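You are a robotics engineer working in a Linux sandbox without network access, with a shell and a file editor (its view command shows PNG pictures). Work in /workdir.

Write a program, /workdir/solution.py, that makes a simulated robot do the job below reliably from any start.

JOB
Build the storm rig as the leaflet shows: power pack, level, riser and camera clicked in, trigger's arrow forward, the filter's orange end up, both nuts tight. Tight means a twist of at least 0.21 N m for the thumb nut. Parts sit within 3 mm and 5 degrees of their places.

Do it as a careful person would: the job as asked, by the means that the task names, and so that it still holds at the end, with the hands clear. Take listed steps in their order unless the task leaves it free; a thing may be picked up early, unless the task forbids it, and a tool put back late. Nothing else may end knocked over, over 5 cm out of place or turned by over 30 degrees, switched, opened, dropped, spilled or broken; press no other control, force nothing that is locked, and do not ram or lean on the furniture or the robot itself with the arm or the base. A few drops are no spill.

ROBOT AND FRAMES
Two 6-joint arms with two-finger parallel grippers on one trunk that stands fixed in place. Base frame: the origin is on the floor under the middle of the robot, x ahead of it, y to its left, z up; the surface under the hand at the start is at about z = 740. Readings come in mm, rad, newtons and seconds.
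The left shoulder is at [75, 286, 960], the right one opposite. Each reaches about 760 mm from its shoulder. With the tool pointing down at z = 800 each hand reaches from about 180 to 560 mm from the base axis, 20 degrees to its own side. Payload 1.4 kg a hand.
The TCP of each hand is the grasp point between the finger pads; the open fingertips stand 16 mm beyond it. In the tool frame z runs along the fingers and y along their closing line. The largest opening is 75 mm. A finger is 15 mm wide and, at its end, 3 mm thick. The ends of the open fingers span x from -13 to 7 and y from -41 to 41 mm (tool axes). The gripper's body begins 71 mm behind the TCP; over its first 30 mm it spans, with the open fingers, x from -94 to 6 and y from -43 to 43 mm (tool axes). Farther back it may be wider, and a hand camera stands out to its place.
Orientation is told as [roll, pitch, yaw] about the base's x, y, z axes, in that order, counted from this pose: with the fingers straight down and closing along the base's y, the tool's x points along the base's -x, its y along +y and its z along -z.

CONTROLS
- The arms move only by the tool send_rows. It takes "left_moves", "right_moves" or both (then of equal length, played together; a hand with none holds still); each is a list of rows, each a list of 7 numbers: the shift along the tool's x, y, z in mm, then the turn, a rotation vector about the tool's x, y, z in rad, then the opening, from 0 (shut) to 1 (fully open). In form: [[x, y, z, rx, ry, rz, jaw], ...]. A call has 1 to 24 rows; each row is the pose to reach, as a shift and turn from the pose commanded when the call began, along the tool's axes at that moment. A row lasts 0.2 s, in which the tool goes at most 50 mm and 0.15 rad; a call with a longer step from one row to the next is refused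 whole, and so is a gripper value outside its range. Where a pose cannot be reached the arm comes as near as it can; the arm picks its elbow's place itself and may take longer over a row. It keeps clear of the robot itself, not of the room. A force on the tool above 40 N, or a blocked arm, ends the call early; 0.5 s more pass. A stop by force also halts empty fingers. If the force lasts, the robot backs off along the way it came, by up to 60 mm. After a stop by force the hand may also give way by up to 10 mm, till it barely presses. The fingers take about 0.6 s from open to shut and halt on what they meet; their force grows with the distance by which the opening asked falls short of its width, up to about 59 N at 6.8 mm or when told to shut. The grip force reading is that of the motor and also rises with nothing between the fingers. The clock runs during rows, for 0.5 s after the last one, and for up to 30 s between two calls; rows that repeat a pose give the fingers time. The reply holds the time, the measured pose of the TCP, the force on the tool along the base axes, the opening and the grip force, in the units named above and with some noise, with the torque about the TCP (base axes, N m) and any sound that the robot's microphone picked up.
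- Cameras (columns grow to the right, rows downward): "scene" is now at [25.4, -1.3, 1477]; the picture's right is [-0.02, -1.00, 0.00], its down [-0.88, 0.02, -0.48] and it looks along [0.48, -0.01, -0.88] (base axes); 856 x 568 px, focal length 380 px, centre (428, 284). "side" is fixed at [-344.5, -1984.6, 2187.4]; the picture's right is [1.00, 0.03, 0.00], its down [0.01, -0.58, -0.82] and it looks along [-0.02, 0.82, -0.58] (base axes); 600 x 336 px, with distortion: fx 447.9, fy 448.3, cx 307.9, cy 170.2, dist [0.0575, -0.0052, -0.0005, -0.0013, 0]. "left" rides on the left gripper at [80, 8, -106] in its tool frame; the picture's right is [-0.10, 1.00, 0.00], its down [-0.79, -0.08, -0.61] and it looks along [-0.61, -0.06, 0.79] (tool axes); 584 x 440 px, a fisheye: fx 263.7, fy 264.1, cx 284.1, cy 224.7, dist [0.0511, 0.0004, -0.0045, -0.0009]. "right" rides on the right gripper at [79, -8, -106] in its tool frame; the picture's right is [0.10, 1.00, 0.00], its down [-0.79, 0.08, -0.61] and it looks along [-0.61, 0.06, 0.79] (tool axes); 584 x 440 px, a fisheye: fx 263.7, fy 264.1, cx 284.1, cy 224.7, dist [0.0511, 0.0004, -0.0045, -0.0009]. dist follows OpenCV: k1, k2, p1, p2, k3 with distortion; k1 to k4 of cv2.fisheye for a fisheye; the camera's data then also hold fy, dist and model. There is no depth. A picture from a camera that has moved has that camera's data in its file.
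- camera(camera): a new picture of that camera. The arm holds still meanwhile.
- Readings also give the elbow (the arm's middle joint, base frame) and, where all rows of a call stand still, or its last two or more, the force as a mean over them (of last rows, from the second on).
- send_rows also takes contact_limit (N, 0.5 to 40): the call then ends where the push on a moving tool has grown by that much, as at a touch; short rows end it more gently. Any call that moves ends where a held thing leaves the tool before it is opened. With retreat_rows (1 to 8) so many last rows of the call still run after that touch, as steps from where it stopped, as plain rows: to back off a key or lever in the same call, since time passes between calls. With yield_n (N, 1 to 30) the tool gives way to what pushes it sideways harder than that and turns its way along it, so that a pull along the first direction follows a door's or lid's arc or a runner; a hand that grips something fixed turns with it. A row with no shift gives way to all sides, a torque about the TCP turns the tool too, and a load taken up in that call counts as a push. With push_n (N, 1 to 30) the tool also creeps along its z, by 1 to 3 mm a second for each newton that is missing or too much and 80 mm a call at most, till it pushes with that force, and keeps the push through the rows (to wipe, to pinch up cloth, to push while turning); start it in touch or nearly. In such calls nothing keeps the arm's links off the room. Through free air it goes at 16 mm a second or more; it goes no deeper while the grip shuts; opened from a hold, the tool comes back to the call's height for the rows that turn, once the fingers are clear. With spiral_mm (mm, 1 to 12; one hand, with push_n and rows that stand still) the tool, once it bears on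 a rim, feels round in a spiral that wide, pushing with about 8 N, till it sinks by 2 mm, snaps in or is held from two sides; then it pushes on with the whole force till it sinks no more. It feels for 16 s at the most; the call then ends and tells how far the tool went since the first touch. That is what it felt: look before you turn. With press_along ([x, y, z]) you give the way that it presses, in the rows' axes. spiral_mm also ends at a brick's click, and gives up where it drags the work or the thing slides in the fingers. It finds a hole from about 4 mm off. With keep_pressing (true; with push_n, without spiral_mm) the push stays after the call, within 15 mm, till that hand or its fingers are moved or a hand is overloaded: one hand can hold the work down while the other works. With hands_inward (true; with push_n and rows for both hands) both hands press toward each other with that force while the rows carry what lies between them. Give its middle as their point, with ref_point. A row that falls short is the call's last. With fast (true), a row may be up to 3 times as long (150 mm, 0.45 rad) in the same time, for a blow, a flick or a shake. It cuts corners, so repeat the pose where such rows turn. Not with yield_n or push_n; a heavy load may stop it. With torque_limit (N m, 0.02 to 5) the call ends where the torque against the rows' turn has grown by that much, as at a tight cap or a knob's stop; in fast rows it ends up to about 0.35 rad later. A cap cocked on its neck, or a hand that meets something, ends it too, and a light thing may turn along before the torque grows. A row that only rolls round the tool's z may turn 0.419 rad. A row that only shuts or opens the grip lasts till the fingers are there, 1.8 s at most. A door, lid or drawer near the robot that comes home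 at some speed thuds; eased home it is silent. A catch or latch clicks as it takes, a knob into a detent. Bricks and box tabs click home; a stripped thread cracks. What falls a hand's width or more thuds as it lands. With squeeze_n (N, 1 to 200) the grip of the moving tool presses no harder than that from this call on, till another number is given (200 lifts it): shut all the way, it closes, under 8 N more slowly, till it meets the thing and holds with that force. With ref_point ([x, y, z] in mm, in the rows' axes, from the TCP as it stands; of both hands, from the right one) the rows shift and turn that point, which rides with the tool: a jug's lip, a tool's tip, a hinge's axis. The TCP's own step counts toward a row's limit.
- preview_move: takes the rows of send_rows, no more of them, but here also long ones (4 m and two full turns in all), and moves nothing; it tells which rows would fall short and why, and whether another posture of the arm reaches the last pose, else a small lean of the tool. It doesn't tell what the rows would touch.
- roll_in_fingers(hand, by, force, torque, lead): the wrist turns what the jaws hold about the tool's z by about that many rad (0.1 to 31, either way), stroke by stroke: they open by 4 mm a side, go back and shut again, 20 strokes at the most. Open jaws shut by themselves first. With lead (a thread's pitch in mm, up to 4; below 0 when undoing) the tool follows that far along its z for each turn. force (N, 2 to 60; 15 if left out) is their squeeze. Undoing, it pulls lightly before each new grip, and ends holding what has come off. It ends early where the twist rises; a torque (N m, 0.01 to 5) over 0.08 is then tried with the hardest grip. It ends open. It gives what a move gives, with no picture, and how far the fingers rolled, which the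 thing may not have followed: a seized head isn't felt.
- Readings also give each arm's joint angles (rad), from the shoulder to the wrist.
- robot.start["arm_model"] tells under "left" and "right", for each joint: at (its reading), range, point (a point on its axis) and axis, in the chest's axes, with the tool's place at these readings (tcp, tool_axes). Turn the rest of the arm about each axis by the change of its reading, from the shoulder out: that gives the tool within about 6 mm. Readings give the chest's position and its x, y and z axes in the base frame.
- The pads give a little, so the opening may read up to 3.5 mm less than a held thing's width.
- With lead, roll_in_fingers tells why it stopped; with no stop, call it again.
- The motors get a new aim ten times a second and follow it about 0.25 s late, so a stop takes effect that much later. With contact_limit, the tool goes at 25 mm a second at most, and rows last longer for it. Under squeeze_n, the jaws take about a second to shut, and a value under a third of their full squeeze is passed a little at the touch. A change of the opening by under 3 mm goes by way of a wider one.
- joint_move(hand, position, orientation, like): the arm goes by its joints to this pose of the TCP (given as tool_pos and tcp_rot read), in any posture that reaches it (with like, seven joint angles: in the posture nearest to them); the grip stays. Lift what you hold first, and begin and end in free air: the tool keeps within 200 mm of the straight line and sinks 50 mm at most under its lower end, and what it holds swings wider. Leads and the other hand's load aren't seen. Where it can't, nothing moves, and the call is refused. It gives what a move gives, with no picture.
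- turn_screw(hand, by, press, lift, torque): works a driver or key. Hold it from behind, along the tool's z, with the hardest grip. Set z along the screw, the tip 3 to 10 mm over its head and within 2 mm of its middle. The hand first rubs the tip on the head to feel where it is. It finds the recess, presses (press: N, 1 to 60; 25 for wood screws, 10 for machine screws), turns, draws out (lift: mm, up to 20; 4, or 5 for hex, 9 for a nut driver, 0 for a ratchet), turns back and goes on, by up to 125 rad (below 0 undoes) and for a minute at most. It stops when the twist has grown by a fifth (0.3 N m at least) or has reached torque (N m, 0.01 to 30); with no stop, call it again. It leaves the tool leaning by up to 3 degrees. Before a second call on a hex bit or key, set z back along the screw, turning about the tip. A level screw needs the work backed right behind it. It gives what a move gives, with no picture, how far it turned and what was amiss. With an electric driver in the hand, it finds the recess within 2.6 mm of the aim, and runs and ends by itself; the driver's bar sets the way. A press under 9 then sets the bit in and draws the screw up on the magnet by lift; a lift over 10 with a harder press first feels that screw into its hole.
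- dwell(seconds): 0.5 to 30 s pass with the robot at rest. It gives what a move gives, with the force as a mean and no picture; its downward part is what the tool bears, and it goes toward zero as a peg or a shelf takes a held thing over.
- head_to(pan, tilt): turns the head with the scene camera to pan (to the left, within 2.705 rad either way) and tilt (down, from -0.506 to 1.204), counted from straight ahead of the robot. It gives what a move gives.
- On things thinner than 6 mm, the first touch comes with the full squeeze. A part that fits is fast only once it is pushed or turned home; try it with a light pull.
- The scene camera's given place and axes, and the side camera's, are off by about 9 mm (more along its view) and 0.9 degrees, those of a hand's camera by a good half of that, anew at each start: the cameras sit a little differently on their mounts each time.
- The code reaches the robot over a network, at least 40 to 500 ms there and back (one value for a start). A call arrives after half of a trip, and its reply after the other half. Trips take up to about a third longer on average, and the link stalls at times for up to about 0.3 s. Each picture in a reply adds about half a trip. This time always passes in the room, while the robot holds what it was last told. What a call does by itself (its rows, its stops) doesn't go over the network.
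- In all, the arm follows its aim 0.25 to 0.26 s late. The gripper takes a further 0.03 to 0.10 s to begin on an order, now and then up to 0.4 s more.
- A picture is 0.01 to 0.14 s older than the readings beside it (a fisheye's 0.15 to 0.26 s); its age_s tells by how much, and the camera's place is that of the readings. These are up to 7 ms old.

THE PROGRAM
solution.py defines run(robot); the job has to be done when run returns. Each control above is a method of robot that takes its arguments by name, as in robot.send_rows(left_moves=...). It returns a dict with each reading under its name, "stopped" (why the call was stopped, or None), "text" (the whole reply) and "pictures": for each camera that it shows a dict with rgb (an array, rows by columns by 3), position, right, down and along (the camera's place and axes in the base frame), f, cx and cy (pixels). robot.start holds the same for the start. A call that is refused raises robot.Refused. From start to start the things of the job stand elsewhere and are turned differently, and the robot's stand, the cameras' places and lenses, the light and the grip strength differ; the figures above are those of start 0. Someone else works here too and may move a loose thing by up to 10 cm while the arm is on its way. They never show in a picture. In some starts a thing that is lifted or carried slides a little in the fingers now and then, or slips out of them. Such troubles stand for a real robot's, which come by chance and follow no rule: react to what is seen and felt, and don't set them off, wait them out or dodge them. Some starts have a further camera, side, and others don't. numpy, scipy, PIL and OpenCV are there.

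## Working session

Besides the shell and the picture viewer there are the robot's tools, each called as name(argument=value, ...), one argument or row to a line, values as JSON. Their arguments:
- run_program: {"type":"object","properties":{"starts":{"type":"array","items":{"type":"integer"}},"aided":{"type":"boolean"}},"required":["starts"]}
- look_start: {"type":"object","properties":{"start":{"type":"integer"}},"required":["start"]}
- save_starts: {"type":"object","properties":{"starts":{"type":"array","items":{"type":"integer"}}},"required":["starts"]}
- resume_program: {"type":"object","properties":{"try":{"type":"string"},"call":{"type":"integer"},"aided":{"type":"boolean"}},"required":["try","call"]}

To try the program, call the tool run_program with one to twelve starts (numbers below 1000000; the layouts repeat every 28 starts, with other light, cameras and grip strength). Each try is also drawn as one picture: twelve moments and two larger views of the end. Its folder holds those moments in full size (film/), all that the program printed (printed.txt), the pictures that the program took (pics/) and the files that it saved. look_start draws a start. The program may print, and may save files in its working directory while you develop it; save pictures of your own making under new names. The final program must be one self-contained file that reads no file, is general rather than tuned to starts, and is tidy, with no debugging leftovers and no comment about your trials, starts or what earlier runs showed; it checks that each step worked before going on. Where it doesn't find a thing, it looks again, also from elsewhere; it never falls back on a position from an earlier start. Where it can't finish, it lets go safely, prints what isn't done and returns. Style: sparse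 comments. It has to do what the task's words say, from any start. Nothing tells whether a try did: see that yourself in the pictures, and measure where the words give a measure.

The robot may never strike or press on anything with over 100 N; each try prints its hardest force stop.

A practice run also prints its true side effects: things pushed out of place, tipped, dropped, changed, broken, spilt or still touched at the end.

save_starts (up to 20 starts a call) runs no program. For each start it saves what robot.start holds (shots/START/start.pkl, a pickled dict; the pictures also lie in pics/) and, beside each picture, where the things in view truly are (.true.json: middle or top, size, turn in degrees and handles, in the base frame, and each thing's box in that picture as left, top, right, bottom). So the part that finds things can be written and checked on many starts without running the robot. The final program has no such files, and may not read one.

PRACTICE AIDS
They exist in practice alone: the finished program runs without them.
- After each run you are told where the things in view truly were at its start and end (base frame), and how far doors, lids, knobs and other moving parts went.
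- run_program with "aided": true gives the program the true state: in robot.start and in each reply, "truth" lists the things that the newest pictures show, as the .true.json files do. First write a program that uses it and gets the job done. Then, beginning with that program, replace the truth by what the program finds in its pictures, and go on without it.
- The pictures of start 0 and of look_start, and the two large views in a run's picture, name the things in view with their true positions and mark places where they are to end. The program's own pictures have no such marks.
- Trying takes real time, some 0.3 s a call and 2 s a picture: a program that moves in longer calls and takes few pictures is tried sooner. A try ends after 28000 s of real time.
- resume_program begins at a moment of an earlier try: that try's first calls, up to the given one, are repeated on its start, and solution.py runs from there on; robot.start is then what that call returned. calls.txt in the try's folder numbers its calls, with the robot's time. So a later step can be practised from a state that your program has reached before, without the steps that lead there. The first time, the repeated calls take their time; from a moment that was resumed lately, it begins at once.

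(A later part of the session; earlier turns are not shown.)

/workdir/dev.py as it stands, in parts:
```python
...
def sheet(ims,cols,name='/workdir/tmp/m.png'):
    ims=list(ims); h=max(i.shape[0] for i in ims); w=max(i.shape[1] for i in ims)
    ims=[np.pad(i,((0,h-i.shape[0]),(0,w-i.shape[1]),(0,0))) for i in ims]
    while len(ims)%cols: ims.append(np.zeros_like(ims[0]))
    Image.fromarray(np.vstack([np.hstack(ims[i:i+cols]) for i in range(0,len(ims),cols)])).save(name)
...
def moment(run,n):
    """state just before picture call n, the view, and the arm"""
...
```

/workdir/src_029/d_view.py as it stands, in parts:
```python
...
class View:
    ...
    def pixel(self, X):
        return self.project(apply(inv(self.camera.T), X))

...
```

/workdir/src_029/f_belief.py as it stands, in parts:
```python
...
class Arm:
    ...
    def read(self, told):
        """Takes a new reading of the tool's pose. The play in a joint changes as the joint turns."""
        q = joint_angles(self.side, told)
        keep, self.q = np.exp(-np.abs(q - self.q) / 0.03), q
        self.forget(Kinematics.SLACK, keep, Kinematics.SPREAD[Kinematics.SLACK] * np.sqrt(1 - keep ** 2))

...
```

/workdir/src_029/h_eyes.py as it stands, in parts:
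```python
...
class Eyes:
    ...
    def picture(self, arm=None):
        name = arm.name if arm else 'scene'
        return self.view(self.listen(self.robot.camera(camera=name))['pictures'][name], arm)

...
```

```bash
cd /workdir && cat src/k_job.py; cat mk.py; cat tmp/x_main.py; cat dev.py; cat show.py
```

```text
# ---------------------------------------------------------------- the job

class Builder(Skills):
    def __init__(self, robot):
        super().__init__(robot)
        self.fitted, self.done, self.attempt, self.stuck = {}, 0, None, set()

    def busy(self):
        return next((arm for arm in self.arms if arm.held), None)

    # -- looking round

    def visit(self, arms, point, span=(200, 300), eyes=()):
        """Looks at a point with a hand's camera, from another side than `eyes`. Gives the view; None if no arm can."""
        def cost(option):
            arm, q = option
            side = unit(apply(arm.kin.frames(q)[3], arm.camera.local[:3, 3]) - point)
            return norm(q - arm.q) + 12 * max((side @ unit(eye - point) for eye in eyes), default=0)
        options = [(arm, q) for arm in arms for q in self.viewpoints(arm, point, *span)[:30 if eyes else 6]]
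        for arm, q in sorted(options, key=cost)[:3]:
            try:
                self.park(self.other(arm))
                self.travel(arm, q)
            except NoWay:
                continue
            return self.look(arm)[0]
        return None

    def tour(self):
        """Gauges both arms against the plate and has a close look at every thing."""
        self.survey()
        if not self.plate.known:
            raise Setback('the plate does not show')
        for arm in self.arms:
            for jaw in (FULL_OPENING, 30):
                arm.jaw = jaw
                self.visit([arm], self.middle(self.plate), (260, 340))
            for thing in self.loose():
                if not thing.examined and thing.kind is not LEAFLET and (thing.T[1, 3] < -40) == (arm.side > 0):
                    arm.jaw = self.rng.uniform(15, FULL_OPENING)
                    self.visit([arm], self.middle(thing))
        self.search()

    def search(self):
        """Looks with the head, and with the hands for what that does not show: first where it cannot see."""
        view = self.survey()
        points = grid(np.arange(max(self.table[0, 0], 170) + 20, 720, 40), np.arange(*self.table[:, 1], 40), [TABLE + 10])
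        need = 1 + sum(8.0 * (norm(points - t.T[:3, 3]) < 90) for t in self.things if not t.known) + np.zeros(len(points))
        for _ in range(14):
            if view:
                uv, free = view.pixel(points), np.float32(self.unexplained(view))
                need *= np.where(view.shows(uv) & (view.sample(uv, free) > 0.5), 0.15, 1)
            need *= flat_distances(self.layout(), points) > 0
            if all(t.known or t.fallen for t in self.things):
                return
            near = norm(points[:, None] - points) < 110
            best = (near @ need).argmax()
            need[near[best]] *= 0.5
            view = self.visit(self.arms, points[best], (240, 380))
            if view:
                self.find_missing(view, [0.6])

    def retrieve(self, part):
        """Looks for a part that has fallen: where the head's picture hints at it, under the hand, then all over."""
        head, fall = self.picture(), np.r_[self.middle(part)[:2], TABLE + 10]
        spots = self.odd_spots(head, part, 5)
        hints = [apply(T, part.shape.middle) for merit, T, _ in self.lying_poses(head, part, spots)[:1] if merit > 0.45]
        rest = grid(np.arange(self.table[0, 0] + 40, 680, 150), np.arange(*self.table[:, 1], 150), [TABLE + 10])
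        rest = rest[np.argsort(norm(rest - fall))[:12]]
        visited = []
        for point in [*hints, fall, fall, *spots, *rest]:
            if sum(norm(point - earlier) < 70 for earlier, _ in visited) > (point is fall):
                continue
            view = self.visit(self.arms, point, (190, 300), [eye for earlier, eye in visited if norm(point - earlier) < 70])
            if view:
                visited.append((point, view.camera.T[:3, 3]))
                guesses = self.lying_poses(view, part, self.odd_spots(view, part, 4))
                self.note('guesses', point, [(round(m, 2), apply(T, part.shape.middle).round().tolist(), round(np.degrees(lean_of(T)))) for m, T, _ in guesses[:3]])
                if guesses and guesses[0][0] > 0.33 and self.inspect(part, view, guesses):
                    return

    def inspect(self, part, view, guesses):
        """Makes out from several sides how a fallen part lies."""
        part.reset(None, guesses[0][1], 3 * ADRIFT)
        point, near = self.middle(part), 110 + 1.3 * part.shape.reach
        sights, eyes, guesses = [], [], guesses[:3]
        try:
            for again in (False, True, True):
                if again:
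                    part.known = True
                    view = self.visit(self.arms, point, (near, near + 70), eyes)
                    guesses += self.lying_poses(view, part, [point - part.shape.reach / 3 * EZ * (part.kind is not POST)])[:3] if view else []
                if view:
                    sights.append((self.match(view, part), inv(view.camera.T)))
                    eyes.append(view.camera.T[:3, 3])
        finally:
            part.known = False
        if self.decide(part, sights, guesses):
            return True
        part.not_at.append(point[:2])
        return False

    # -- making room

    def pick_ways(self, part, layout):
        found = ways(pick_costs, self.arms, part.kind, part.T, layout)
        if min(found.values(), default=np.inf) > 5 and part.parent is None:
            found.update(odd_ways(self.arms, part.kind, part.T, layout, self.rng))
        return {key: cost + 1.5 * sum(part.setbacks[k] for k in key) for key, cost in found.items()}

    def easy_ways(self, kind):
        return {(arm, grip): 0 for arm in self.arms for grip in usable_grips(kind) if grip.cost < 0.2}

    def take_up(self, part, way):
        self.attempt = part, way
        self.pick(part, way)

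    def shift_aside(self, part, later):
        """Sets a part where it stands clear of a later layout. False if there is no way to."""
        layout = without(self.layout(part), part)
        way, spot = stopover(part.kind, self.pick_ways(part, layout), self.easy_ways(part.kind), layout, later,
                             self.table, self.rng)
        self.note('aside', part.kind.name, way and way.cost)
        if way:
            self.take_up(part, way)
            self.put_down(way.arm, spot)
        return way is not None

    def movable(self):
        return [t for t in self.loose() if t.kind.grips and t is not self.plate and not t.fallen]

    def rig_for(self, part, plate=None):
        return rig_before(steps_of(part.kind)[-1], self.plate.T if plate is None else plate)

    def clear_the_rig(self):
        """Shifts the parts that could not be taken any more once the rig has grown beside them."""
        for part in self.movable():
            rig = self.rig_for(part)
            if can_pick(self.arms, part.kind, part.T, {}) and not can_pick(self.arms, part.kind, part.T, rig):
                self.shift_aside(part, rig)

    def get_at(self, part):
        """Draws a part nearer, or shifts a neighbour that bars the way to it. False if neither helps."""
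        kind, layout = part.kind, without(self.layout(part), part)
        if part.parent is None and not part.fallen and kind.top and kind.top[2] < 20:
            way, shift = drag_plan(self.arms, kind, part.T, layout, self.rng)
            if way:
                self.note('drag', kind.name, shift, way.cost)
                self.drag(part, way, shift)
                return True
        now = len(self.pick_ways(part, layout))
        for other in sorted(self.movable(), key=lambda t: -t.shape.reach):
            if other is not part and norm(other.T[:3, 3] - part.T[:3, 3]) < 350:
                found = self.pick_ways(part, without(layout, other))
                if len(found) > now and self.shift_aside(other, {**self.rig_for(other),
                                                                 **lane(min(found, key=found.get)[0], part.T)}):
                    return True
        return False

    def place_plate(self):
        plate = self.plate
        if self.busy():
            self.put_back(self.busy())
        goal, blockers = plate_plan(self.arms, plate, self.layout(), self.table, set(self.movable()) - self.stuck)
        self.note('plate', plate.T[:2, 3], np.degrees(yaw_of(plate.T)), goal[:2, 3], np.degrees(yaw_of(goal)), [t.kind.name for t in blockers])
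        swept = {Ghost(PLATE.shape, i): (T, 10) for i, T in enumerate(slide(plate.T, goal, 6))}
        for part in blockers:
            if not (part.known and self.shift_aside(part, {**swept, **self.rig_for(part, goal)})):
                self.stuck |= {part} if part.known else set()
                raise Setback(f'the {part.kind.name} cannot be shifted')
        if max(gap(plate.T, goal) * np.array([1, 100])) > 5:
            way = plate_way(self.arms, slide(plate.T, goal, 9), without(self.layout(), plate))
            if way is None:
                raise Setback('the plate cannot be slid into reach')
            self.slide_plate(way, goal)
            if max(gap(plate.T, goal) * np.array([1, 200])) > 20:
                raise Setback('the plate did not follow the hand')

    # -- the steps

    def seat_of(self, step):
        kind, under, at = STEPS[step]
        return Seat(self.plate if under is None else self.fitted[under], pose(at), kind.entry, kind.drop)

    def candidates(self, step):
        """The parts that may serve for a step; one that sits badly on the rig comes first."""
        parts = [t for t in self.present() if t.kind is STEPS[step][0] and t not in self.fitted.values()]
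        return [t for t in parts if t.rides_on(self.plate)] or parts

    def seat_ways(self, step, part):
        base, at, _, _ = self.seat_of(step)
        return ways(seat_costs, self.arms, part.kind, base.T @ at, without(self.layout(base), part), True)

    def passing(self, part, first, second):
        """A meeting of the hands that leads on: to a `second` way, to one that can set the part upright, or to any."""
        kind, layout = part.kind, without(self.layout(), part)
        grips = usable_grips(kind) + any_grips(kind)[:300]
        upright = {(arm, grip): 3 + grip.cost for arm in self.arms for grip in grips if sets_upright(kind, grip)}
        plan = meeting(kind, first, {**upright, **second}, layout, self.table, self.rng)
        if plan is None:
            goals = sorted(second, key=second.get)[:8]
            helpers = {(self.other(arm), grip): 8 + grip.cost for grip in grips[-150:] for arm, goal in goals
                       if hand_gap(grip, goal) > HANDS_APART + 3}
            plan = meeting(kind, first, helpers, layout, self.table, self.rng)
        return plan

    def choose(self, step):
        """The part to take for a step, how, and where to set it down if it has to be gripped anew."""
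        kind, options = STEPS[step][0], []
        for part in self.candidates(step):
            layout = without(self.layout(part), part)
            first, second = self.pick_ways(part, layout), self.seat_ways(step, part)
            way = best_way(first, second)
            if way:
                options.append((way.cost, part, way, None))
            if kind not in RACKED and (way is None or way.cost > 4):
                other, spot = stopover(kind, first, second, layout, {}, self.table, self.rng)
                if other:
                    options.append((other.cost + 2, part, other, spot))
                way = way or other
            if way is None and first and second:
                plan = self.passing(part, first, second)
                if plan:
                    options.append((plan.cost + 6, part, plan.give, None))
        return min(options, key=lambda option: option[0], default=[None] * 4)[1:]

    def take_for(self, step):
        name = STEPS[step][0].name
        if not self.candidates(step):
            raise Setback(f'no {name} is in sight')
        part, way, spot = self.choose(step)
        if way:
            self.note('step', step, name, way.arm.name, np.degrees(lean_of(way.grip.T @ TOOL_DOWN)).round(), round(way.cost, 1), spot is not None)
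            self.take_up(part, way)
            if spot is not None:
                self.put_down(way.arm, spot)
        elif not any(self.get_at(part) for part in self.candidates(step)):
            raise Setback(f'there is no way to bring a {name} to its place')

    def regrip(self, arm, step):
        """Sets the held part down to take it anew, or passes it to the other hand."""
        part = arm.held
        first, second = {(arm, self.actual_grip(arm)): 0}, self.seat_ways(step, part)
        if part.kind not in RACKED:
            spot = stopover(part.kind, first, second, self.layout(part), {}, self.table, self.rng)[1]
            if spot is not None:
                return self.put_down(arm, spot)
        plan = self.passing(part, first, second)
        if plan is None:
            raise Setback(f'the {part.kind.name} cannot be gripped anew')
        self.note('pass', part.kind.name, plan.take.arm.name, plan.T[:3, 3], round(plan.cost, 1), plan.take.grip.fine)
        self.pass_on(plan)

    def fetch(self, step):
        """Gets the step's part into a hand, with a grip that serves at its seat."""
        kind, (base, at, _, _) = STEPS[step][0], self.seat_of(step)
        if not self.busy():
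            self.clear_the_rig()
        for _ in range(9):
            arm = self.busy()
            if arm is None:
                self.take_for(step)
            elif arm.held.kind is not kind or arm.failures > 1:
                self.put_back(arm)
            elif arm.grip.fine and np.isfinite(seat_costs(arm, self.actual_grip(arm), kind, base.T @ at, self.layout(base), 0).min()):
                return arm
            else:
                self.regrip(arm, step)
        raise Setback(f'the {kind.name} cannot be gripped as its place asks')

    def put_back(self, arm):
        """Returns the held part to its stand, to a free spot on the table, or to where it lay."""
        part, kind, grip = arm.held, arm.held.kind, self.actual_grip(arm)
        if kind in RACKED:
            stand, local = part.rack
            if np.isfinite(pick_costs(arm, grip, kind, stand.T @ local, self.layout(stand), 0).min()):
                return self.insert(arm, Seat(stand, local, (kind.lift - 8) * EZ, 0.0))
            return self.put_down(arm, part.haunts[0])
        spot = stopover(kind, {(arm, grip): 0}, self.easy_ways(kind), self.layout(part), self.rig_for(part),
                        self.table, self.rng)[1]
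        self.put_down(arm, part.haunts[0] if spot is None else spot)

    def adopt(self, part, step):
        """Takes a part that has fallen into its seat as put there."""
        seat, found = self.seat_of(step), self.seat_ways(step, part)
        arm, grip = min(found, key=found.get)
        twin = self.best_twin(seat_costs, arm, grip, part.kind, seat.base.T @ seat.at, without(self.layout(seat.base), part))
        self.go(arm, backed(raised(seat.base.T @ seat.at, max(0, short_of(seat, part))) @ twin @ grip.T, NUT_BACK_OFF + 15))
        doubtful = short_of(seat, part) > 2
        self.set_seated(part, seat)
        self.finish(arm, part, seat, doubtful)

    def do_step(self, step):
        seat = self.seat_of(step)
        if not (step in self.fitted and self.fitted[step].known):
            self.fitted.pop(step, None)
            part = next((t for t in self.candidates(step) if t.fallen and t.parent is None and lies_in(seat, t)), None)
            if part and not self.busy() and self.seat_ways(step, part):
                self.adopt(part, step)
            else:
                arm = self.fetch(step)
                part = arm.held
                self.insert(arm, seat)
            self.fitted[step] = part
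        if STEPS[step][0] is NUT:
            self.screw(self.fitted[step], seat)

    # -- setbacks

    def withdraw(self, arm):
        if clearance(arm, arm.q[None], arm.opening, self.obstacles(arm))[0][0] < 12:
            self.back_off(arm, 30)
        self.park(arm)

    def recover(self, thorough):
        """Takes the hands away and looks at everything. `thorough`: what is missing may have been knocked over."""
        if self.busy():
            self.busy().failures += 1
            return
        if self.attempt:
            part, way = self.attempt
            part.setbacks.update([way.arm, way.grip])
            if part.known and part not in self.fitted.values() and (part.fallen or part.setbacks.total() == 6):
                part.haunts = [part.T]
                part.lose(fallen=True)
        self.attempt = None
        for arm in self.arms:
            self.withdraw(arm)
        self.search()
        for part in self.things:
            if not part.known and part.kind.rests and (part.fallen or thorough):
                self.retrieve(part)

    def persist(self, action, *arguments, tries=9):
        for attempt in range(tries):
            try:
                if attempt:
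                    self.recover(attempt > 1)
                action(*arguments)
                self.attempt = None
                return
            except Setback as setback:
                print(f'Setback: {setback}.')
        raise Setback('too many setbacks')

    def build(self):
        self.swing_clear()
        self.persist(self.tour)
        self.persist(self.place_plate)
        for step in range(len(STEPS)):
            self.persist(self.do_step, step)
            self.done += 1

    def leave(self):
        """Lets go of what a hand still holds and takes both hands clear."""
        for arm in self.arms:
            for action in (self.put_back, self.put_back, self.release, self.withdraw, self.withdraw):
                try:
                    if arm.held or action == self.withdraw:
                        action(arm)
                except Setback as setback:
                    print(f'Setback: {setback}.')

    def release(self, arm):
        lowest = apply(arm.held.T, arm.held.shape.skin)[:, 2].min()
        try:
            self.straight(arm, raised(arm.T, TABLE - lowest - 3), 5, contact_limit=5)
        finally:
            self.let_go(arm, 8)


def run(robot):
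    builder = Builder(robot)
    try:
        builder.build()
    except Setback as setback:
        print(f'Stopped: {setback}.')
    builder.leave()
    left = [kind.name for kind, _, _ in STEPS[builder.done:]]
    print('Not done: ' + ', '.join(left) + '.' if left else 'The storm rig is built.')
"""python mk.py [devfile] -> solution.py = src + recorder + devfile"""
import sys,glob
s=''.join(open(f).read() for f in sorted(glob.glob('src/*.py'))).rstrip()+'\n'
if len(sys.argv)>1:
    s+=open('rec.py').read()+open(sys.argv[1]).read()
open('solution.py','w').write(s)
def main(R): _run(R)
import os
os.environ['OMP_NUM_THREADS']=os.environ['OPENBLAS_NUM_THREADS']='1'
import sys,glob,pickle,json,time
from PIL import Image
for _f in sorted(glob.glob('/workdir/src/*.py')): exec(compile(open(_f).read(),_f,'exec'))
cv2.setNumThreads(1)
np.set_printoptions(precision=2,suppress=True,linewidth=200)
def logs(pat):
    out=[]
    for f in sorted(glob.glob(f'/workdir/runs/{pat}/log.pkl')):
        for tag,c,r in pickle.load(open(f,'rb')): out.append((f.split('/')[-2],tag,c,r))
    return out
def sheet(ims,cols,name='/workdir/tmp/m.png'):
    ims=list(ims); h=max(i.shape[0] for i in ims); w=max(i.shape[1] for i in ims)
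    ims=[np.pad(i,((0,h-i.shape[0]),(0,w-i.shape[1]),(0,0))) for i in ims]
    while len(ims)%cols: ims.append(np.zeros_like(ims[0]))
    Image.fromarray(np.vstack([np.hstack(ims[i:i+cols]) for i in range(0,len(ims),cols)])).save(name)
PAL=[(255,0,255),(0,255,255),(0,255,0),(255,0,0)]
def zoom(view,c,span,n=500,draw=(),gamma=.7,label=None):
    """virtual camera on point c (camera frame); draw = list of uv arrays"""
    a=unit(c); D=np.linalg.norm(c); u=unit(-EX+a[0]*a) if view.fisheye is not None else unit(EX-a[0]*a); v=np.cross(a,u); s=(np.arange(n)-n/2)*span/n
    uv=view.project(c+s[None,:,None]*u+s[:,None,None]*v).astype(np.float32)
    im=cv2.remap(view.raw,uv,None,cv2.INTER_CUBIC); im=(255*np.clip(im/255,0,1)**gamma).astype(np.uint8)
    for k,pts in enumerate(draw):
        if not len(pts): continue
        d=view.rays(pts); d=d*(D/(d@a))[:,None]; xy=np.c_[d@u,d@v]*n/span+n/2
        for x,y in xy:
            if 0<=x<n and 0<=y<n: cv2.circle(im,(int(x*16),int(y*16)),14,PAL[k%4],-1,cv2.LINE_AA,4)
    if label is not None: cv2.putText(im,str(label),(3,16),0,.55,(255,0,0),2)
    return im
def overlay(E,view,k=1.,label=None,crop=None):
    im=cv2.resize(np.clip(view.rgb*170,0,255).astype(np.uint8),None,fx=k,fy=k,interpolation=cv2.INTER_CUBIC)
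    for t in E.present():
        m=Match(view,[(t.shape,np.eye(4))],E.scene(view,[t])); M=inv(view.camera.T)@t.T
        e=m.edges(M,m.nearby(M),int(np.clip(m.size(M)*2.5*k,15,250)))
        for x,y in (e.uv+.5)*k-.5: cv2.circle(im,(int(x*16),int(y*16)),9,PAL[0],-1,cv2.LINE_AA,4)
    if crop: im=np.ascontiguousarray(im[int(crop[1]*k):int(crop[3]*k),int(crop[0]*k):int(crop[2]*k)])
    if label is not None: cv2.putText(im,str(label),(3,16),0,.55,(255,0,0),2)
    return im
def truth_of(s):
    T={}
    for f in sorted(glob.glob(f'/workdir/shots/{s%28}/pics/*.true.json')):
        for t in json.load(open(f))['things']: T[(t['name'],tuple(t['centre']))]=t
    return list(T.values())
def errors(E,truth):
    out={}
    for i,t in enumerate(E.things):
        ts=[u for u in truth if u['name']==t.kind.name]
        if t not in E.present(): out[t]=None; continue
        if not ts: continue
        c=apply(t.T,t.shape.middle); u=min(ts,key=lambda u:norm(np.array(u['centre'])-c))
        out[t]=np.r_[c-u['centre'],0 if t.kind.round else np.degrees(wrap(yaw_of(t.T)-np.radians(u['yaw']),t.kind.period))]
    return out
def short(t): return t.kind.name.split()[-1][:4]
class Still:
    def __init__(s,start): s.start=start
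def calls(run):
    d=glob.glob(f'/workdir/runs/{run}')[-1]; L=pickle.load(open(d+'/calls.pkl','rb')); n=L[0][2].get('offset',0)
    F={c:sorted(glob.glob(f'{d}/pics/*_{c}.png'),key=lambda f:int(f.split('/')[-1].split('_')[0])) for c in ('left','right','scene','side')}
    for name,kw,r,t in L:
        if name=='note': continue
        r['no']=n
        for c,p in r.get('pictures',{}).items(): p['file']=F[c].pop(0) if F.get(c) else None
        n+=1
    return L
def pic(p): return {**p,'rgb':np.array(Image.open(p['file']).convert('RGB'))}
exec(open('/workdir/rec.py').read()); np.set_printoptions(precision=2)
def start_of(L): return {**L[0][2],'pictures':{k:pic(p) for k,p in L[0][2]['pictures'].items()}}
def shots_of(E,L):
    for name,kw,r,t in L[1:]:
        if name=='note' or 'refused' in r: continue
        if 'left_tool_pos' in r: E.take(r)
        for c,p in r['pictures'].items():
            yield {a.name:a for a in E.arms}.get(c),pic(p),r
RUNS14=[f'014_start{s}' for s in (30,31,32,34,35,36,45,47,50,52,54,55)]
def moment(run,n):
    """state just before picture call n, the view, and the arm"""
    L=calls(run); k=-1; state=None
    for name,kw,r,t in L:
        if name=='note':
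            if r[0]=='state': state=r[1]
        elif 'refused' not in r and r['no']==n:
            E=thaw(state,Still(None)); c=kw['camera']; arm={a.name:a for a in E.arms}.get(c); p=pic(r['pictures'][c])
            E.picture=lambda a=None:E.view(p,arm); return E,arm,r
def closeup(E,v,t,span=None,n=400,label=None,things=None):
    M=inv(v.camera.T)@t.T; d=[]
    for u in things or [t]:
        m=Match(v,[(u.shape,np.eye(4))],E.scene(v,[u])); N=inv(v.camera.T)@u.T; d.append(m.edges(N,m.nearby(N),300).uv)
    return zoom(v,apply(M,t.shape.middle),span or 2.6*t.shape.reach,n,d,label=label)
def kind(E,k): return [t for t in E.things if t.kind is k]
def state(run,n,R=None):
    """last frozen state at or before call n"""
    L=calls(run); st=None
    for name,kw,r,t in L:
        if name=='note':
            if r[0]=='state': st=r[1]
            if r[0]=='mark': st=r[3]
        elif 'refused' not in r and r['no']>n: break
    E=thaw(st,R or Still(None)); return E
def tilt(g): return round(float(np.degrees(lean_of(g.T@TOOL_DOWN))))
def wl(found): return sorted((round(float(c),1),a.name[0],tilt(g)) for (a,g),c in found.items())[:8]
"""python show.py RUNGLOB [level] [from call] [to call]: 0 notes, 1 + looks, 2 + contact calls, 3 all"""
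import sys,glob,pickle,numpy as np,re
np.set_printoptions(precision=1,suppress=True,linewidth=200)
lv=int(sys.argv[2]) if len(sys.argv)>2 else 0; a=int(sys.argv[3]) if len(sys.argv)>3 else 0; b=int(sys.argv[4]) if len(sys.argv)>4 else 1e9
def fm(x): return f'{x:.1f}' if isinstance(x,float) else re.sub(r'np.float64\(([^)]*)\)',r'\1',re.sub(r' +',' ',str(x)).replace('[ ','['))
for d in sorted(glob.glob('/workdir/runs/'+sys.argv[1])):
    print('==',d.split('/')[-1]); L=pickle.load(open(d+'/calls.pkl','rb')); n=L[0][2].get('offset',0)-1
    for name,kw,r,t in L:
        if name!='note' and 'refused' not in r: n+=1
        if not a<=n<=b: continue
        if name=='note':
            if r[0] in('state','mark') or r[0] in('look','survey','held') and lv<1: continue
            print(n,*map(fm,r))
        elif 'refused' in r: print(n,'REFUSED',r['refused'][:200])
        elif name not in('camera','start'):
            opt={k:v for k,v in kw.items() if not k.endswith('_moves') and k!='press_along'}; h='left' if 'left_moves' in kw or kw.get('hand')=='left' else 'right'
            extra=[l.replace('the force on the tool changed by as much as was asked','touch').split('; the commanded')[0] for l in r['text'].split('\n') if not re.match(r'(left|right)[_ ]|clock|chest|head pan|stops so far',l)]
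            if lv>=3 or lv>=2 and opt or r['stopped'] and lv>=1 or 'heard' in r:
                print(n,h[0],len(kw.get(h+'_moves',[])),opt or '',fm(np.array(r[h+'_tool_pos'])),'F',fm(np.array(r[h+'_wrist_force']).round()),'w',r[h+'_grip_width'],' '.join(extra)[:260])
```

```bash
cd /workdir && cat rec.py; cat mkres.py; cat tmp/v.py tmp/tr.py tmp/ed.py; ls runs | tail -30
```

```text
import sys, pickle, time, traceback, base64, zlib, io
np.set_printoptions(precision=1,suppress=True,linewidth=200)
class Rec:
    def __init__(s,robot): s.r=robot; s.start=robot.start; s.Refused=robot.Refused; s.log=[('start',{},s.strip(robot.start),0)]; s.t0=time.process_time(); s.last=robot.start; s.n=0
    def strip(s,r): return {**r,'pictures':{k:{a:b for a,b in p.items() if a!='rgb'} for k,p in r.get('pictures',{}).items()}}
    def __getattr__(s,name):
        def f(**kw):
            try: r=getattr(s.r,name)(**kw)
            except s.Refused as e: s.log.append((name,kw,{'refused':str(e)},time.process_time()-s.t0)); raise
            s.n+=1; s.log.append((name,kw,s.strip(r),time.process_time()-s.t0)); s.last={**s.last,**r}; return r
        return f
    def note(s,*a): s.log.append(('note',{},tuple(list(x) if isinstance(x,list) else x for x in a),time.process_time()-s.t0))
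_run=run
def run(robot):
    R=Rec(robot); globals()['print']=lambda *a:R.note('PRINT',*a)
    try: main(R)
    except Exception: R.note('CRASH',traceback.format_exc()[-900:] if not isinstance(sys.exc_info()[1],Setback) else sys.exc_info()[1].args)
    finally:
        del globals()['print']; pickle.dump(R.log,open('calls.pkl','wb'))
        print('cpu %.0f calls %d'%(time.process_time()-R.t0,R.n),[str(l[2])[:200] for l in R.log if l[0]=='note' and l[2][0] not in('mark','state')][-1:])
KINDS={k.name:k for k in (PLATE,LEVEL,PACK,WEIGHT,RISER,CAMERA,TRIGGER,HOLDER,DARK_FILTER,TALL_FILTER,POST,ROOF,NUT)}
ALLK={**KINDS,**{k.name:k for k in (FILTER_STAND,POST_STAND,LEAFLET)}}
class _P(pickle.Pickler):
    def persistent_id(s,o):
        if isinstance(o,Kind): return 'K'+o.name
        if isinstance(o,Shape): return 'S'+[n for n,k in ALLK.items() if k.shape is o][0]
        if type(o).__name__ in('Rec','Still','Mock'): return 'R'
        if isinstance(o,type) and o.__name__ in ('Seat','Builder','Belief','Arm','Frame','Thing','Kinematics','Grip','Way'): return 'C'+o.__name__
def freeze(E):
    f=io.BytesIO(); _P(f).dump(E); return zlib.compress(f.getvalue())
def thaw(b,R=None):
    u=pickle.Unpickler.__new__(_U); u.__init__(io.BytesIO(zlib.decompress(b))); u.R=R; return u.load()
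class _U(pickle.Unpickler):
    def persistent_load(s,p): return s.R if p=='R' else ALLK[p[1:]] if p[0]=='K' else ALLK[p[1:]].shape if p[0]=='S' else globals()[p[1:]]
Arm.aim=np.eye(4); Thing.fallen=False; Thing.misses=0; Thing.haunts=[]; Arm.failures=0
def _short(t): return t.kind.name.split()[-1][:4] if isinstance(t,Thing) else 'F'
if not hasattr(Eyes,'note'):
    Eyes.note=lambda s,*a: s.robot.note(*a) if hasattr(s.robot,'note') else None
    _fit0,_track0,_look0,_find0,_pic0=Eyes.fit,Eyes.track,Eyes.look,Eyes.find,Eyes.picture
    TR=[]
    def _fit(s,m,M,S,turns=None):
        f=_fit0(s,m,M,S,turns); sh=untwist(inv(M)@f.M); s.lastfit=f'{f.merit:.2f}/{sh@np.linalg.solve(S,sh):.0f}'; return f
    def _track(s,v,t,*a,**k):
        s.lastfit=''; x=_track0(s,v,t,*a,**k)
        if s.lastfit: TR.append({True:'',False:'!',None:'?'}[x]+_short(t)+s.lastfit)
        return x
    def _find(s,v,t,*a,**k):
        T=t.T; was=t.known; x=_find0(s,v,t,*a,**k)
        if x and was: TR.append(f'FOUND {_short(t)} {norm(T[:3,3]-t.T[:3,3]):.0f}mm {np.degrees(gap(T,t.T)[1]):.0f}deg')
        elif not was: TR.append(('+' if x else '-')+_short(t))
        return x
    def _pic(s,arm=None):
        if isinstance(s.robot,Rec): s.note('state',freeze(s))
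        return _pic0(s,arm)
    def _wrap(f,tag):
        def g(s,*a,**k):
            TR.clear(); x=f(s,*a,**k); s.note(tag,' '.join(TR)); return x
        return g
    Eyes.fit,Eyes.track,Eyes.find,Eyes.picture=_fit,_track,_find,_pic
    Eyes.look,Eyes.survey=_wrap(Eyes.look,'look'),_wrap(Eyes.survey,'survey')
    _do0=Builder.do_step
    def _do(s,step):
        if isinstance(s.robot,Rec): s.note('mark',step,s.robot.n,freeze(s))
        return _do0(s,step)
    Builder.do_step=_do
    Skills.see_held=_wrap(Skills.see_held,'held')
def from_truth(E,truth,sd=6):
    T={}
    for t in truth: T.setdefault(t['name'],[]).append(t)
    for th in E.things:
        k=th.kind
        if k in IN_STANDS:
            ms=[t for kk,_ in IN_STANDS[k] for t in T.get(kk.name,[])]
            if ms: th.reset(None,standing(*np.mean([m['centre'][:2] for m in ms],0),-PI/2),on_table(sd,.05)); th.known=True
        elif th.parent is None and T.get(k.name):
            t=T[k.name].pop(); th.reset(None,standing(*t['centre'][:2],np.radians(t['yaw']))@pose(-k.shape.middle*(1,1,0)),on_table(sd,.05)); th.known=True
"""python mkres.py RUN CALL devfile : state saved right after CALL (a mark or a picture follows) is embedded as STATE"""
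import sys,glob,pickle,base64
run,call=sys.argv[1],int(sys.argv[2]); n=-1; best=None
L=pickle.load(open(glob.glob(f'runs/{run}')[-1]+'/calls.pkl','rb'))
n=L[0][2].get('offset',0)-1
for name,kw,r,t in L:
    if name!='note' and 'refused' not in r: n+=1
    if name=='note' and r[0] in('state','mark') and n==call and best is None: best=r[-1]
assert best
s=''.join(open(f).read() for f in sorted(glob.glob('src/*.py'))).rstrip()+'\n'+open('rec.py').read()
s+=f"STATE={base64.b64encode(best)!r}\ndef resumed(R):\n    R.n={call}; R.log[0][2]['offset']={call}; E=thaw(base64.b64decode(STATE),R); return E\n"
open('solution.py','w').write(s+open(sys.argv[3]).read())
"""python tmp/v.py RUN call[:span] ... : held part and base, as believed after the look"""
exec(open('dev.py').read())
ims=[]
for a in sys.argv[2:]:
    n,span=(list(map(int,a.split(':')))+[0])[:2]
    E,arm,r=moment(sys.argv[1],n)
    if arm.held:
        step=max([s for s in range(len(STEPS)) if STEPS[s][0] is arm.held.kind and s not in E.fitted][:1]); base=E.seat_of(step).base
        v,seen=E.look(arm,base); E.see_held(v,arm,True); ts=[arm.held,base]
    else:
        v,seen=E.look(arm); t=min(E.present(),key=lambda t:t.shape.distance(apply(inv(t.T),arm.T[None,:3,3]))[0]); ts=[t]
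    ims.append(closeup(E,v,ts[0],span or None,500,n,ts)); print(n,TR)
sheet(ims,min(3,len(ims)))
"""python tmp/tr.py RUN call... : truth of things in the reply of a call"""
exec(open('dev.py').read())
L=calls(sys.argv[1]); want=sys.argv[2]
for name,kw,r,t in L:
    if name=='note' or 'refused' in r: continue
    if r['no'] in map(int,sys.argv[3:]):
        for t in r.get('truth',[]):
            if want in t['name']: print(r['no'],{k:v for k,v in t.items() if k not in('box','boxes')})
def sub(f,a,b,n=1):
    f=[x for x in __import__('glob').glob('/workdir/src/'+f+'*')][0] if len(f)==1 else f
    s=open(f).read(); assert s.count(a)>=1,(f,a); open(f,'w').write(s.replace(a,b) if n==0 else s.replace(a,b,n))
def between(f,a,b,new):
    """replace from the start of a up to (not including) b"""
    f=[x for x in __import__('glob').glob('/workdir/src/'+f+'*')][0] if len(f)==1 else f
    s=open(f).read(); i=s.index(a); j=s.index(b,i+len(a)) if b else len(s); open(f,'w').write(s[:i]+new+s[j:])
026_start2
026_start3
026_start4
026_start5
026_start8
027_start0
027_start10
027_start11
027_start12
027_start13
027_start14
027_start2
027_start4
027_start5
027_start6
027_start8
027_start9
028_start0
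029_start0
029_start1
029_start10
029_start12
029_start14
029_start19
029_start4
029_start5
029_start6
029_start7
029_start8
029_start9
```

```bash
cd /workdir && python show.py 029_start12 0 | cut -c1-260 | head -120
```

```text
== 029_start12
43 plate [410.5 -128.9] -85.8 [300. -100.] -90.0 ['thumb nut', 'thumb nut']
43 aside thumb nut 0.0
60 aside thumb nut 0.2
92 strain [-9.5 -2.7 8.5 1. -2.4 -0.4]
96 step 0 bubble level right 0.0 1.0 False
104 PRINT Setback: the bubble level slipped out of the fingers.
109 guesses [207.6 -186.4 752.1] [(0.82, [245.0, -303.0, 945.0], 83), (0.74, [281.0, -342.0, 752.0], 64), (0.61, [271.0, -343.0, 752.0], 89)]
113 decide bubble level [(0.56, 81), (0.38, 90), (0.49, 65), (0.53, 62), (0.35, 90), (0.42, 90), (0.25, 89), (0.12, 90), (0.17, 58), (0.0, 62), (0.26, 173), (0.13, 180), (0.55, 75), (0.13, 62), (0.3, 93), (0.03, 90), (0.28, 175), (0.08, 180)]
113 step 0 bubble level left 20.0 1.4 False
118 PRINT Setback: the bubble level does not stand as expected.
124 guesses [207.7 -196.6 752.3] [(0.75, [277.0, -344.0, 753.0], 64), (0.72, [320.0, -335.0, 754.0], 91), (0.72, [322.0, -336.0, 751.0], 179)]
128 decide bubble level [(0.21, 65), (0.26, 62), (0.25, 94), (0.36, 90), (0.35, 176), (0.52, 180), (0.49, 92), (0.55, 90), (0.08, 61), (0.11, 62), (0.16, 176), (0.21, 180), (0.38, 85), (0.58, 90), (0.16, 177), (0.2, 180), (0.16, 68), (0.17, 62)]
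128 aside camera riser 0.1
146 aside thumb nut 0.0
161 aside filter holder 0.4
179 aside thumb nut 0.1
200 PRINT Setback: there is no way to bring a bubble level to its place.
202 aside camera riser 0.0
220 aside thumb nut 3.0
238 PRINT Setback: there is no way to bring a bubble level to its place.
240 aside camera riser 0.2
256 aside camera riser 0.1
273 aside thumb nut 0.0
289 aside thumb nut 3.0
305 aside thumb nut 0.0
321 PRINT Setback: there is no way to bring a bubble level to its place.
323 PRINT Setback: there is no way to bring a bubble level to its place.
324 PRINT Setback: there is no way to bring a bubble level to its place.
325 aside camera riser 0.2
345 aside camera riser 0.1
362 aside camera riser 0.1
379 aside camera riser 0.1
394 aside camera riser 0.1
411 aside camera riser 0.0
431 aside camera riser 0.1
450 PRINT Setback: there is no way to bring a bubble level to its place.
452 PRINT Setback: there is no way to bring a bubble level to its place.
452 PRINT Stopped: too many setbacks.
452 PRINT Not done: bubble level, power pack, round weight, round weight, camera riser, silver camera, lightning trigger, filter holder, square dark filter, tall graduated filter, roof post, roof post, rain roof, thumb nut, thumb nut.
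```

```bash
cd /workdir && python tmp/tr.py 029_start12 level 100 103 104 105 106 107 108 109 110 111 112 113 114 115 116 117 118 119 120 121 122 123 124 125 126 127 128 | cut -c1-260; ls runs/029_start12; python show.py 029_start12 3 96 130 | cut -c1-220
```

```text
100 {'name': 'bubble level', 'centre': [228.0, -302.0, 750.0], 'size': [25.0, 25.0, 19.0], 'yaw': 53.0, 'tilt': 0, 'foot_top_z': [740.0, 759.0]}
103 {'name': 'bubble level', 'centre': [227.0, -302.0, 769.0], 'size': [25.0, 25.0, 19.0], 'yaw': 53.0, 'tilt': 0, 'foot_top_z': [759.0, 778.0]}
104 {'name': 'bubble level', 'centre': [267.0, -287.0, 752.0], 'size': [25.0, 25.0, 19.0], 'yaw': 26.0, 'tilt': 64, 'foot_top_z': [733.0, 771.0]}
105 {'name': 'bubble level', 'centre': [267.0, -287.0, 752.0], 'size': [25.0, 25.0, 19.0], 'yaw': 26.0, 'tilt': 64, 'foot_top_z': [733.0, 771.0]}
106 {'name': 'bubble level', 'centre': [267.0, -287.0, 752.0], 'size': [25.0, 25.0, 19.0], 'yaw': 26.0, 'tilt': 64, 'foot_top_z': [733.0, 771.0]}
107 {'name': 'bubble level', 'centre': [267.0, -287.0, 752.0], 'size': [25.0, 25.0, 19.0], 'yaw': 26.0, 'tilt': 64, 'foot_top_z': [733.0, 771.0]}
108 {'name': 'bubble level', 'centre': [267.0, -287.0, 752.0], 'size': [25.0, 25.0, 19.0], 'yaw': 26.0, 'tilt': 64, 'foot_top_z': [733.0, 771.0]}
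109 {'name': 'bubble level', 'centre': [267.0, -287.0, 752.0], 'size': [25.0, 25.0, 19.0], 'yaw': 26.0, 'tilt': 64, 'foot_top_z': [733.0, 771.0]}
110 {'name': 'bubble level', 'centre': [267.0, -287.0, 752.0], 'size': [25.0, 25.0, 19.0], 'yaw': 26.0, 'tilt': 64, 'foot_top_z': [733.0, 771.0]}
111 {'name': 'bubble level', 'centre': [267.0, -287.0, 752.0], 'size': [25.0, 25.0, 19.0], 'yaw': 26.0, 'tilt': 64, 'foot_top_z': [733.0, 771.0]}
112 {'name': 'bubble level', 'centre': [267.0, -287.0, 752.0], 'size': [25.0, 25.0, 19.0], 'yaw': 26.0, 'tilt': 64, 'foot_top_z': [733.0, 771.0]}
113 {'name': 'bubble level', 'centre': [267.0, -287.0, 752.0], 'size': [25.0, 25.0, 19.0], 'yaw': 26.0, 'tilt': 64, 'foot_top_z': [733.0, 771.0]}
114 {'name': 'bubble level', 'centre': [267.0, -287.0, 752.0], 'size': [25.0, 25.0, 19.0], 'yaw': 26.0, 'tilt': 64, 'foot_top_z': [733.0, 771.0]}
115 {'name': 'bubble level', 'centre': [267.0, -287.0, 752.0], 'size': [25.0, 25.0, 19.0], 'yaw': 26.0, 'tilt': 64, 'foot_top_z': [733.0, 771.0]}
116 {'name': 'bubble level', 'centre': [267.0, -287.0, 752.0], 'size': [25.0, 25.0, 19.0], 'yaw': 26.0, 'tilt': 64, 'foot_top_z': [733.0, 771.0]}
117 {'name': 'bubble level', 'centre': [267.0, -287.0, 752.0], 'size': [25.0, 25.0, 19.0], 'yaw': 26.0, 'tilt': 64, 'foot_top_z': [733.0, 771.0]}
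118 {'name': 'bubble level', 'centre': [267.0, -287.0, 752.0], 'size': [25.0, 25.0, 19.0], 'yaw': 26.0, 'tilt': 64, 'foot_top_z': [733.0, 771.0]}
119 {'name': 'bubble level', 'centre': [267.0, -287.0, 752.0], 'size': [25.0, 25.0, 19.0], 'yaw': 26.0, 'tilt': 64, 'foot_top_z': [733.0, 771.0]}
120 {'name': 'bubble level', 'centre': [267.0, -287.0, 752.0], 'size': [25.0, 25.0, 19.0], 'yaw': 26.0, 'tilt': 64, 'foot_top_z': [733.0, 771.0]}
121 {'name': 'bubble level', 'centre': [267.0, -287.0, 752.0], 'size': [25.0, 25.0, 19.0], 'yaw': 26.0, 'tilt': 64, 'foot_top_z': [733.0, 771.0]}
122 {'name': 'bubble level', 'centre': [267.0, -287.0, 752.0], 'size': [25.0, 25.0, 19.0], 'yaw': 26.0, 'tilt': 64, 'foot_top_z': [733.0, 771.0]}
123 {'name': 'bubble level', 'centre': [267.0, -287.0, 752.0], 'size': [25.0, 25.0, 19.0], 'yaw': 26.0, 'tilt': 64, 'foot_top_z': [733.0, 771.0]}
124 {'name': 'bubble level', 'centre': [267.0, -287.0, 752.0], 'size': [25.0, 25.0, 19.0], 'yaw': 26.0, 'tilt': 64, 'foot_top_z': [733.0, 771.0]}
125 {'name': 'bubble level', 'centre': [267.0, -287.0, 752.0], 'size': [25.0, 25.0, 19.0], 'yaw': 26.0, 'tilt': 64, 'foot_top_z': [733.0, 771.0]}
126 {'name': 'bubble level', 'centre': [267.0, -287.0, 752.0], 'size': [25.0, 25.0, 19.0], 'yaw': 26.0, 'tilt': 64, 'foot_top_z': [733.0, 771.0]}
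127 {'name': 'bubble level', 'centre': [267.0, -287.0, 752.0], 'size': [25.0, 25.0, 19.0], 'yaw': 26.0, 'tilt': 64, 'foot_top_z': [733.0, 771.0]}
128 {'name': 'bubble level', 'centre': [267.0, -287.0, 752.0], 'size': [25.0, 25.0, 19.0], 'yaw': 26.0, 'tilt': 64, 'foot_top_z': [733.0, 771.0]}
calls.pkl
calls.txt
film
film.png
pics
printed.txt
solution.py
== 029_start12
96 look plat0.89/1 roof0.98/1 came0.77/1 rise0.94/2 leve0.78/0
96 step 0 bubble level right 0.0 1.0 False
97 r 21  [228.7 -302. 823.7] F [-1. 0. 1.] w 42.8 
98 look plat0.87/1 came0.73/1 rise0.71/2 leve0.90/7
99 r 6  [228. -302.5 793. ] F [0. 0. 1.] w 42.8 
100 look plat0.78/1 came0.79/4 rise0.70/2 leve0.82/3
101 r 7 {'contact_limit': 14} [228.4 -302.2 765.7] F [-0. 0. 0.] w 42.8 
102 r 1  [228.9 -302.5 765.2] F [-1. 0. 0.] w 23.6 
103 r 5  [227.3 -302.6 784.2] F [-0. -1. -1.] w 23.6 
104 r 20  [254. -221.1 827.8] F [-0. -0. -0.] w 0.0 stopped in row 16 (right hand): the held thing left the tool
104 PRINT Setback: the bubble level slipped out of the fingers.
105 r 22  [76. -533.9 1006. ] F [1. 2. -1.] w 75.2 
106 survey plat0.90/1 roof0.99/2 leaf0.89/16 rise0.87/0 nut0.91/2 nut0.93/2 trig0.90/6 came0.84/1 pack0.84/6 weig0.96/6 weig0.84/9 hold0.88/0
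108 r 20  [265.5 -245.2 911.6] F [2. -0. 0.] w 75.2 
109 look plat0.93/3 came0.52/1 hold0.88/1 rise0.89/1 stan0.82/1 filt0.98/1 filt0.93/3
109 guesses [207.6 -186.4 752.1] [(0.82, [245.0, -303.0, 945.0], 83), (0.74, [281.0, -342.0, 752.0], 64), (0.61, [271.0, -343.0, 752.0], 89)]
110 r 22  [266.2 -335.4 1027.6] F [1. -0. 1.] w 75.2 
111 look plat0.92/0 came0.86/1 stan0.94/1 rise0.94/0 !leve0.41/11 filt0.98/0 filt0.94/1
112 r 13  [291.9 -272.3 991.1] F [-1. -1. -1.] w 75.2 
113 look plat0.92/0 came0.81/1 rise0.85/1 stan0.80/2 leve0.45/4 filt0.97/1 filt0.95/2
113 decide bubble level [(0.56, 81), (0.38, 90), (0.49, 65), (0.53, 62), (0.35, 90), (0.42, 90), (0.25, 89), (0.12, 90), (0.17, 58), (0.0, 62), (0.26, 173), (0.13, 180), (0.55, 75), (0.13, 62), (0.3, 93), (0.03, 90), (0.
113 step 0 bubble level left 20.0 1.4 False
114 r 13  [214.9 -473.9 1001.9] F [-1. 1. -1.] w 75.2 
115 r 12  [77.3 -534.3 1005.1] F [1. 1. -1.] w 75.2 
116 l 20  [560.2 189.8 981.2] F [-4. -1. -1.] w 42.8 
117 l 19  [286.8 -235.3 967.3] F [-2. 2. -0.] w 42.8 
118 look plat0.81/1 came0.68/3 rise0.89/0 hold0.83/1 !leve0.05/3
118 PRINT Setback: the bubble level does not stand as expected.
119 l 19  [545.6 303.2 979.4] F [3. -0. 0.] w 42.8 
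120 l 19  [75. 534.7 1011.7] F [0. 0. 0.] w 42.8 
121 survey plat0.90/1 roof0.98/2 leaf0.88/15 rise0.87/0 nut0.91/2 nut0.93/2 trig0.92/6 came0.83/1 pack0.84/6 weig0.96/6 weig0.86/9 hold0.88/0
123 r 23  [257.6 -213.6 918.9] F [0. -1. 0.] w 75.2 
124 look plat0.93/1 roof0.69/1 came0.73/1 rise0.86/1 stan0.77/1 filt0.95/1 filt0.95/3
124 guesses [207.7 -196.6 752.3] [(0.75, [277.0, -344.0, 753.0], 64), (0.72, [320.0, -335.0, 754.0], 91), (0.72, [322.0, -336.0, 751.0], 179)]
125 r 14  [289.4 -348. 833.6] F [0. 0. 1.] w 75.2 
126 look plat0.89/1 hold0.73/1 came0.80/1 rise0.72/1 stan0.80/1 leve0.82/6 filt0.97/0 filt0.83/1
127 r 23  [305.8 -289.7 813. ] F [-1. -0. 1.] w 75.2 
128 look plat0.67/5 came0.79/3 rise0.73/1 hold0.91/2 stan0.67/1 leve0.61/19 filt0.87/1 !filt0.44/2
128 decide bubble level [(0.21, 65), (0.26, 62), (0.25, 94), (0.36, 90), (0.35, 176), (0.52, 180), (0.49, 92), (0.55, 90), (0.08, 61), (0.11, 62), (0.16, 176), (0.21, 180), (0.38, 85), (0.58, 90), (0.16, 177), (0.2, 180)
128 aside camera riser 0.1
129 r 18  [306.9 -361.7 850.3] F [-1. -0. 0.] w 75.2 
130 look plat0.67/1 came0.73/1 rise0.81/1 hold0.89/0 stan0.64/1 pack0.89/1 leve0.87/0 filt0.96/0 filt0.53/2
```

```bash
cd /workdir && cat > tmp/t12.py <<'EOF'
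exec(open('dev.py').read())
ims=[]
for n in (109,111,113,124,126,128):
    E,arm,r=moment('029_start12',n); v=E.picture(arm)
    im=np.clip(v.raw,0,255).astype(np.uint8).copy(); u=v.pixel(np.array([267.,-287,752])); cv2.circle(im,tuple(u.astype(int).tolist()),28,(255,0,255),1); cv2.putText(im,str(n),(3,16),0,.55,(255,0,0),2); ims.append(im)
sheet(ims,3)
EOF
python tmp/t12.py
```

```text
(no output)
```

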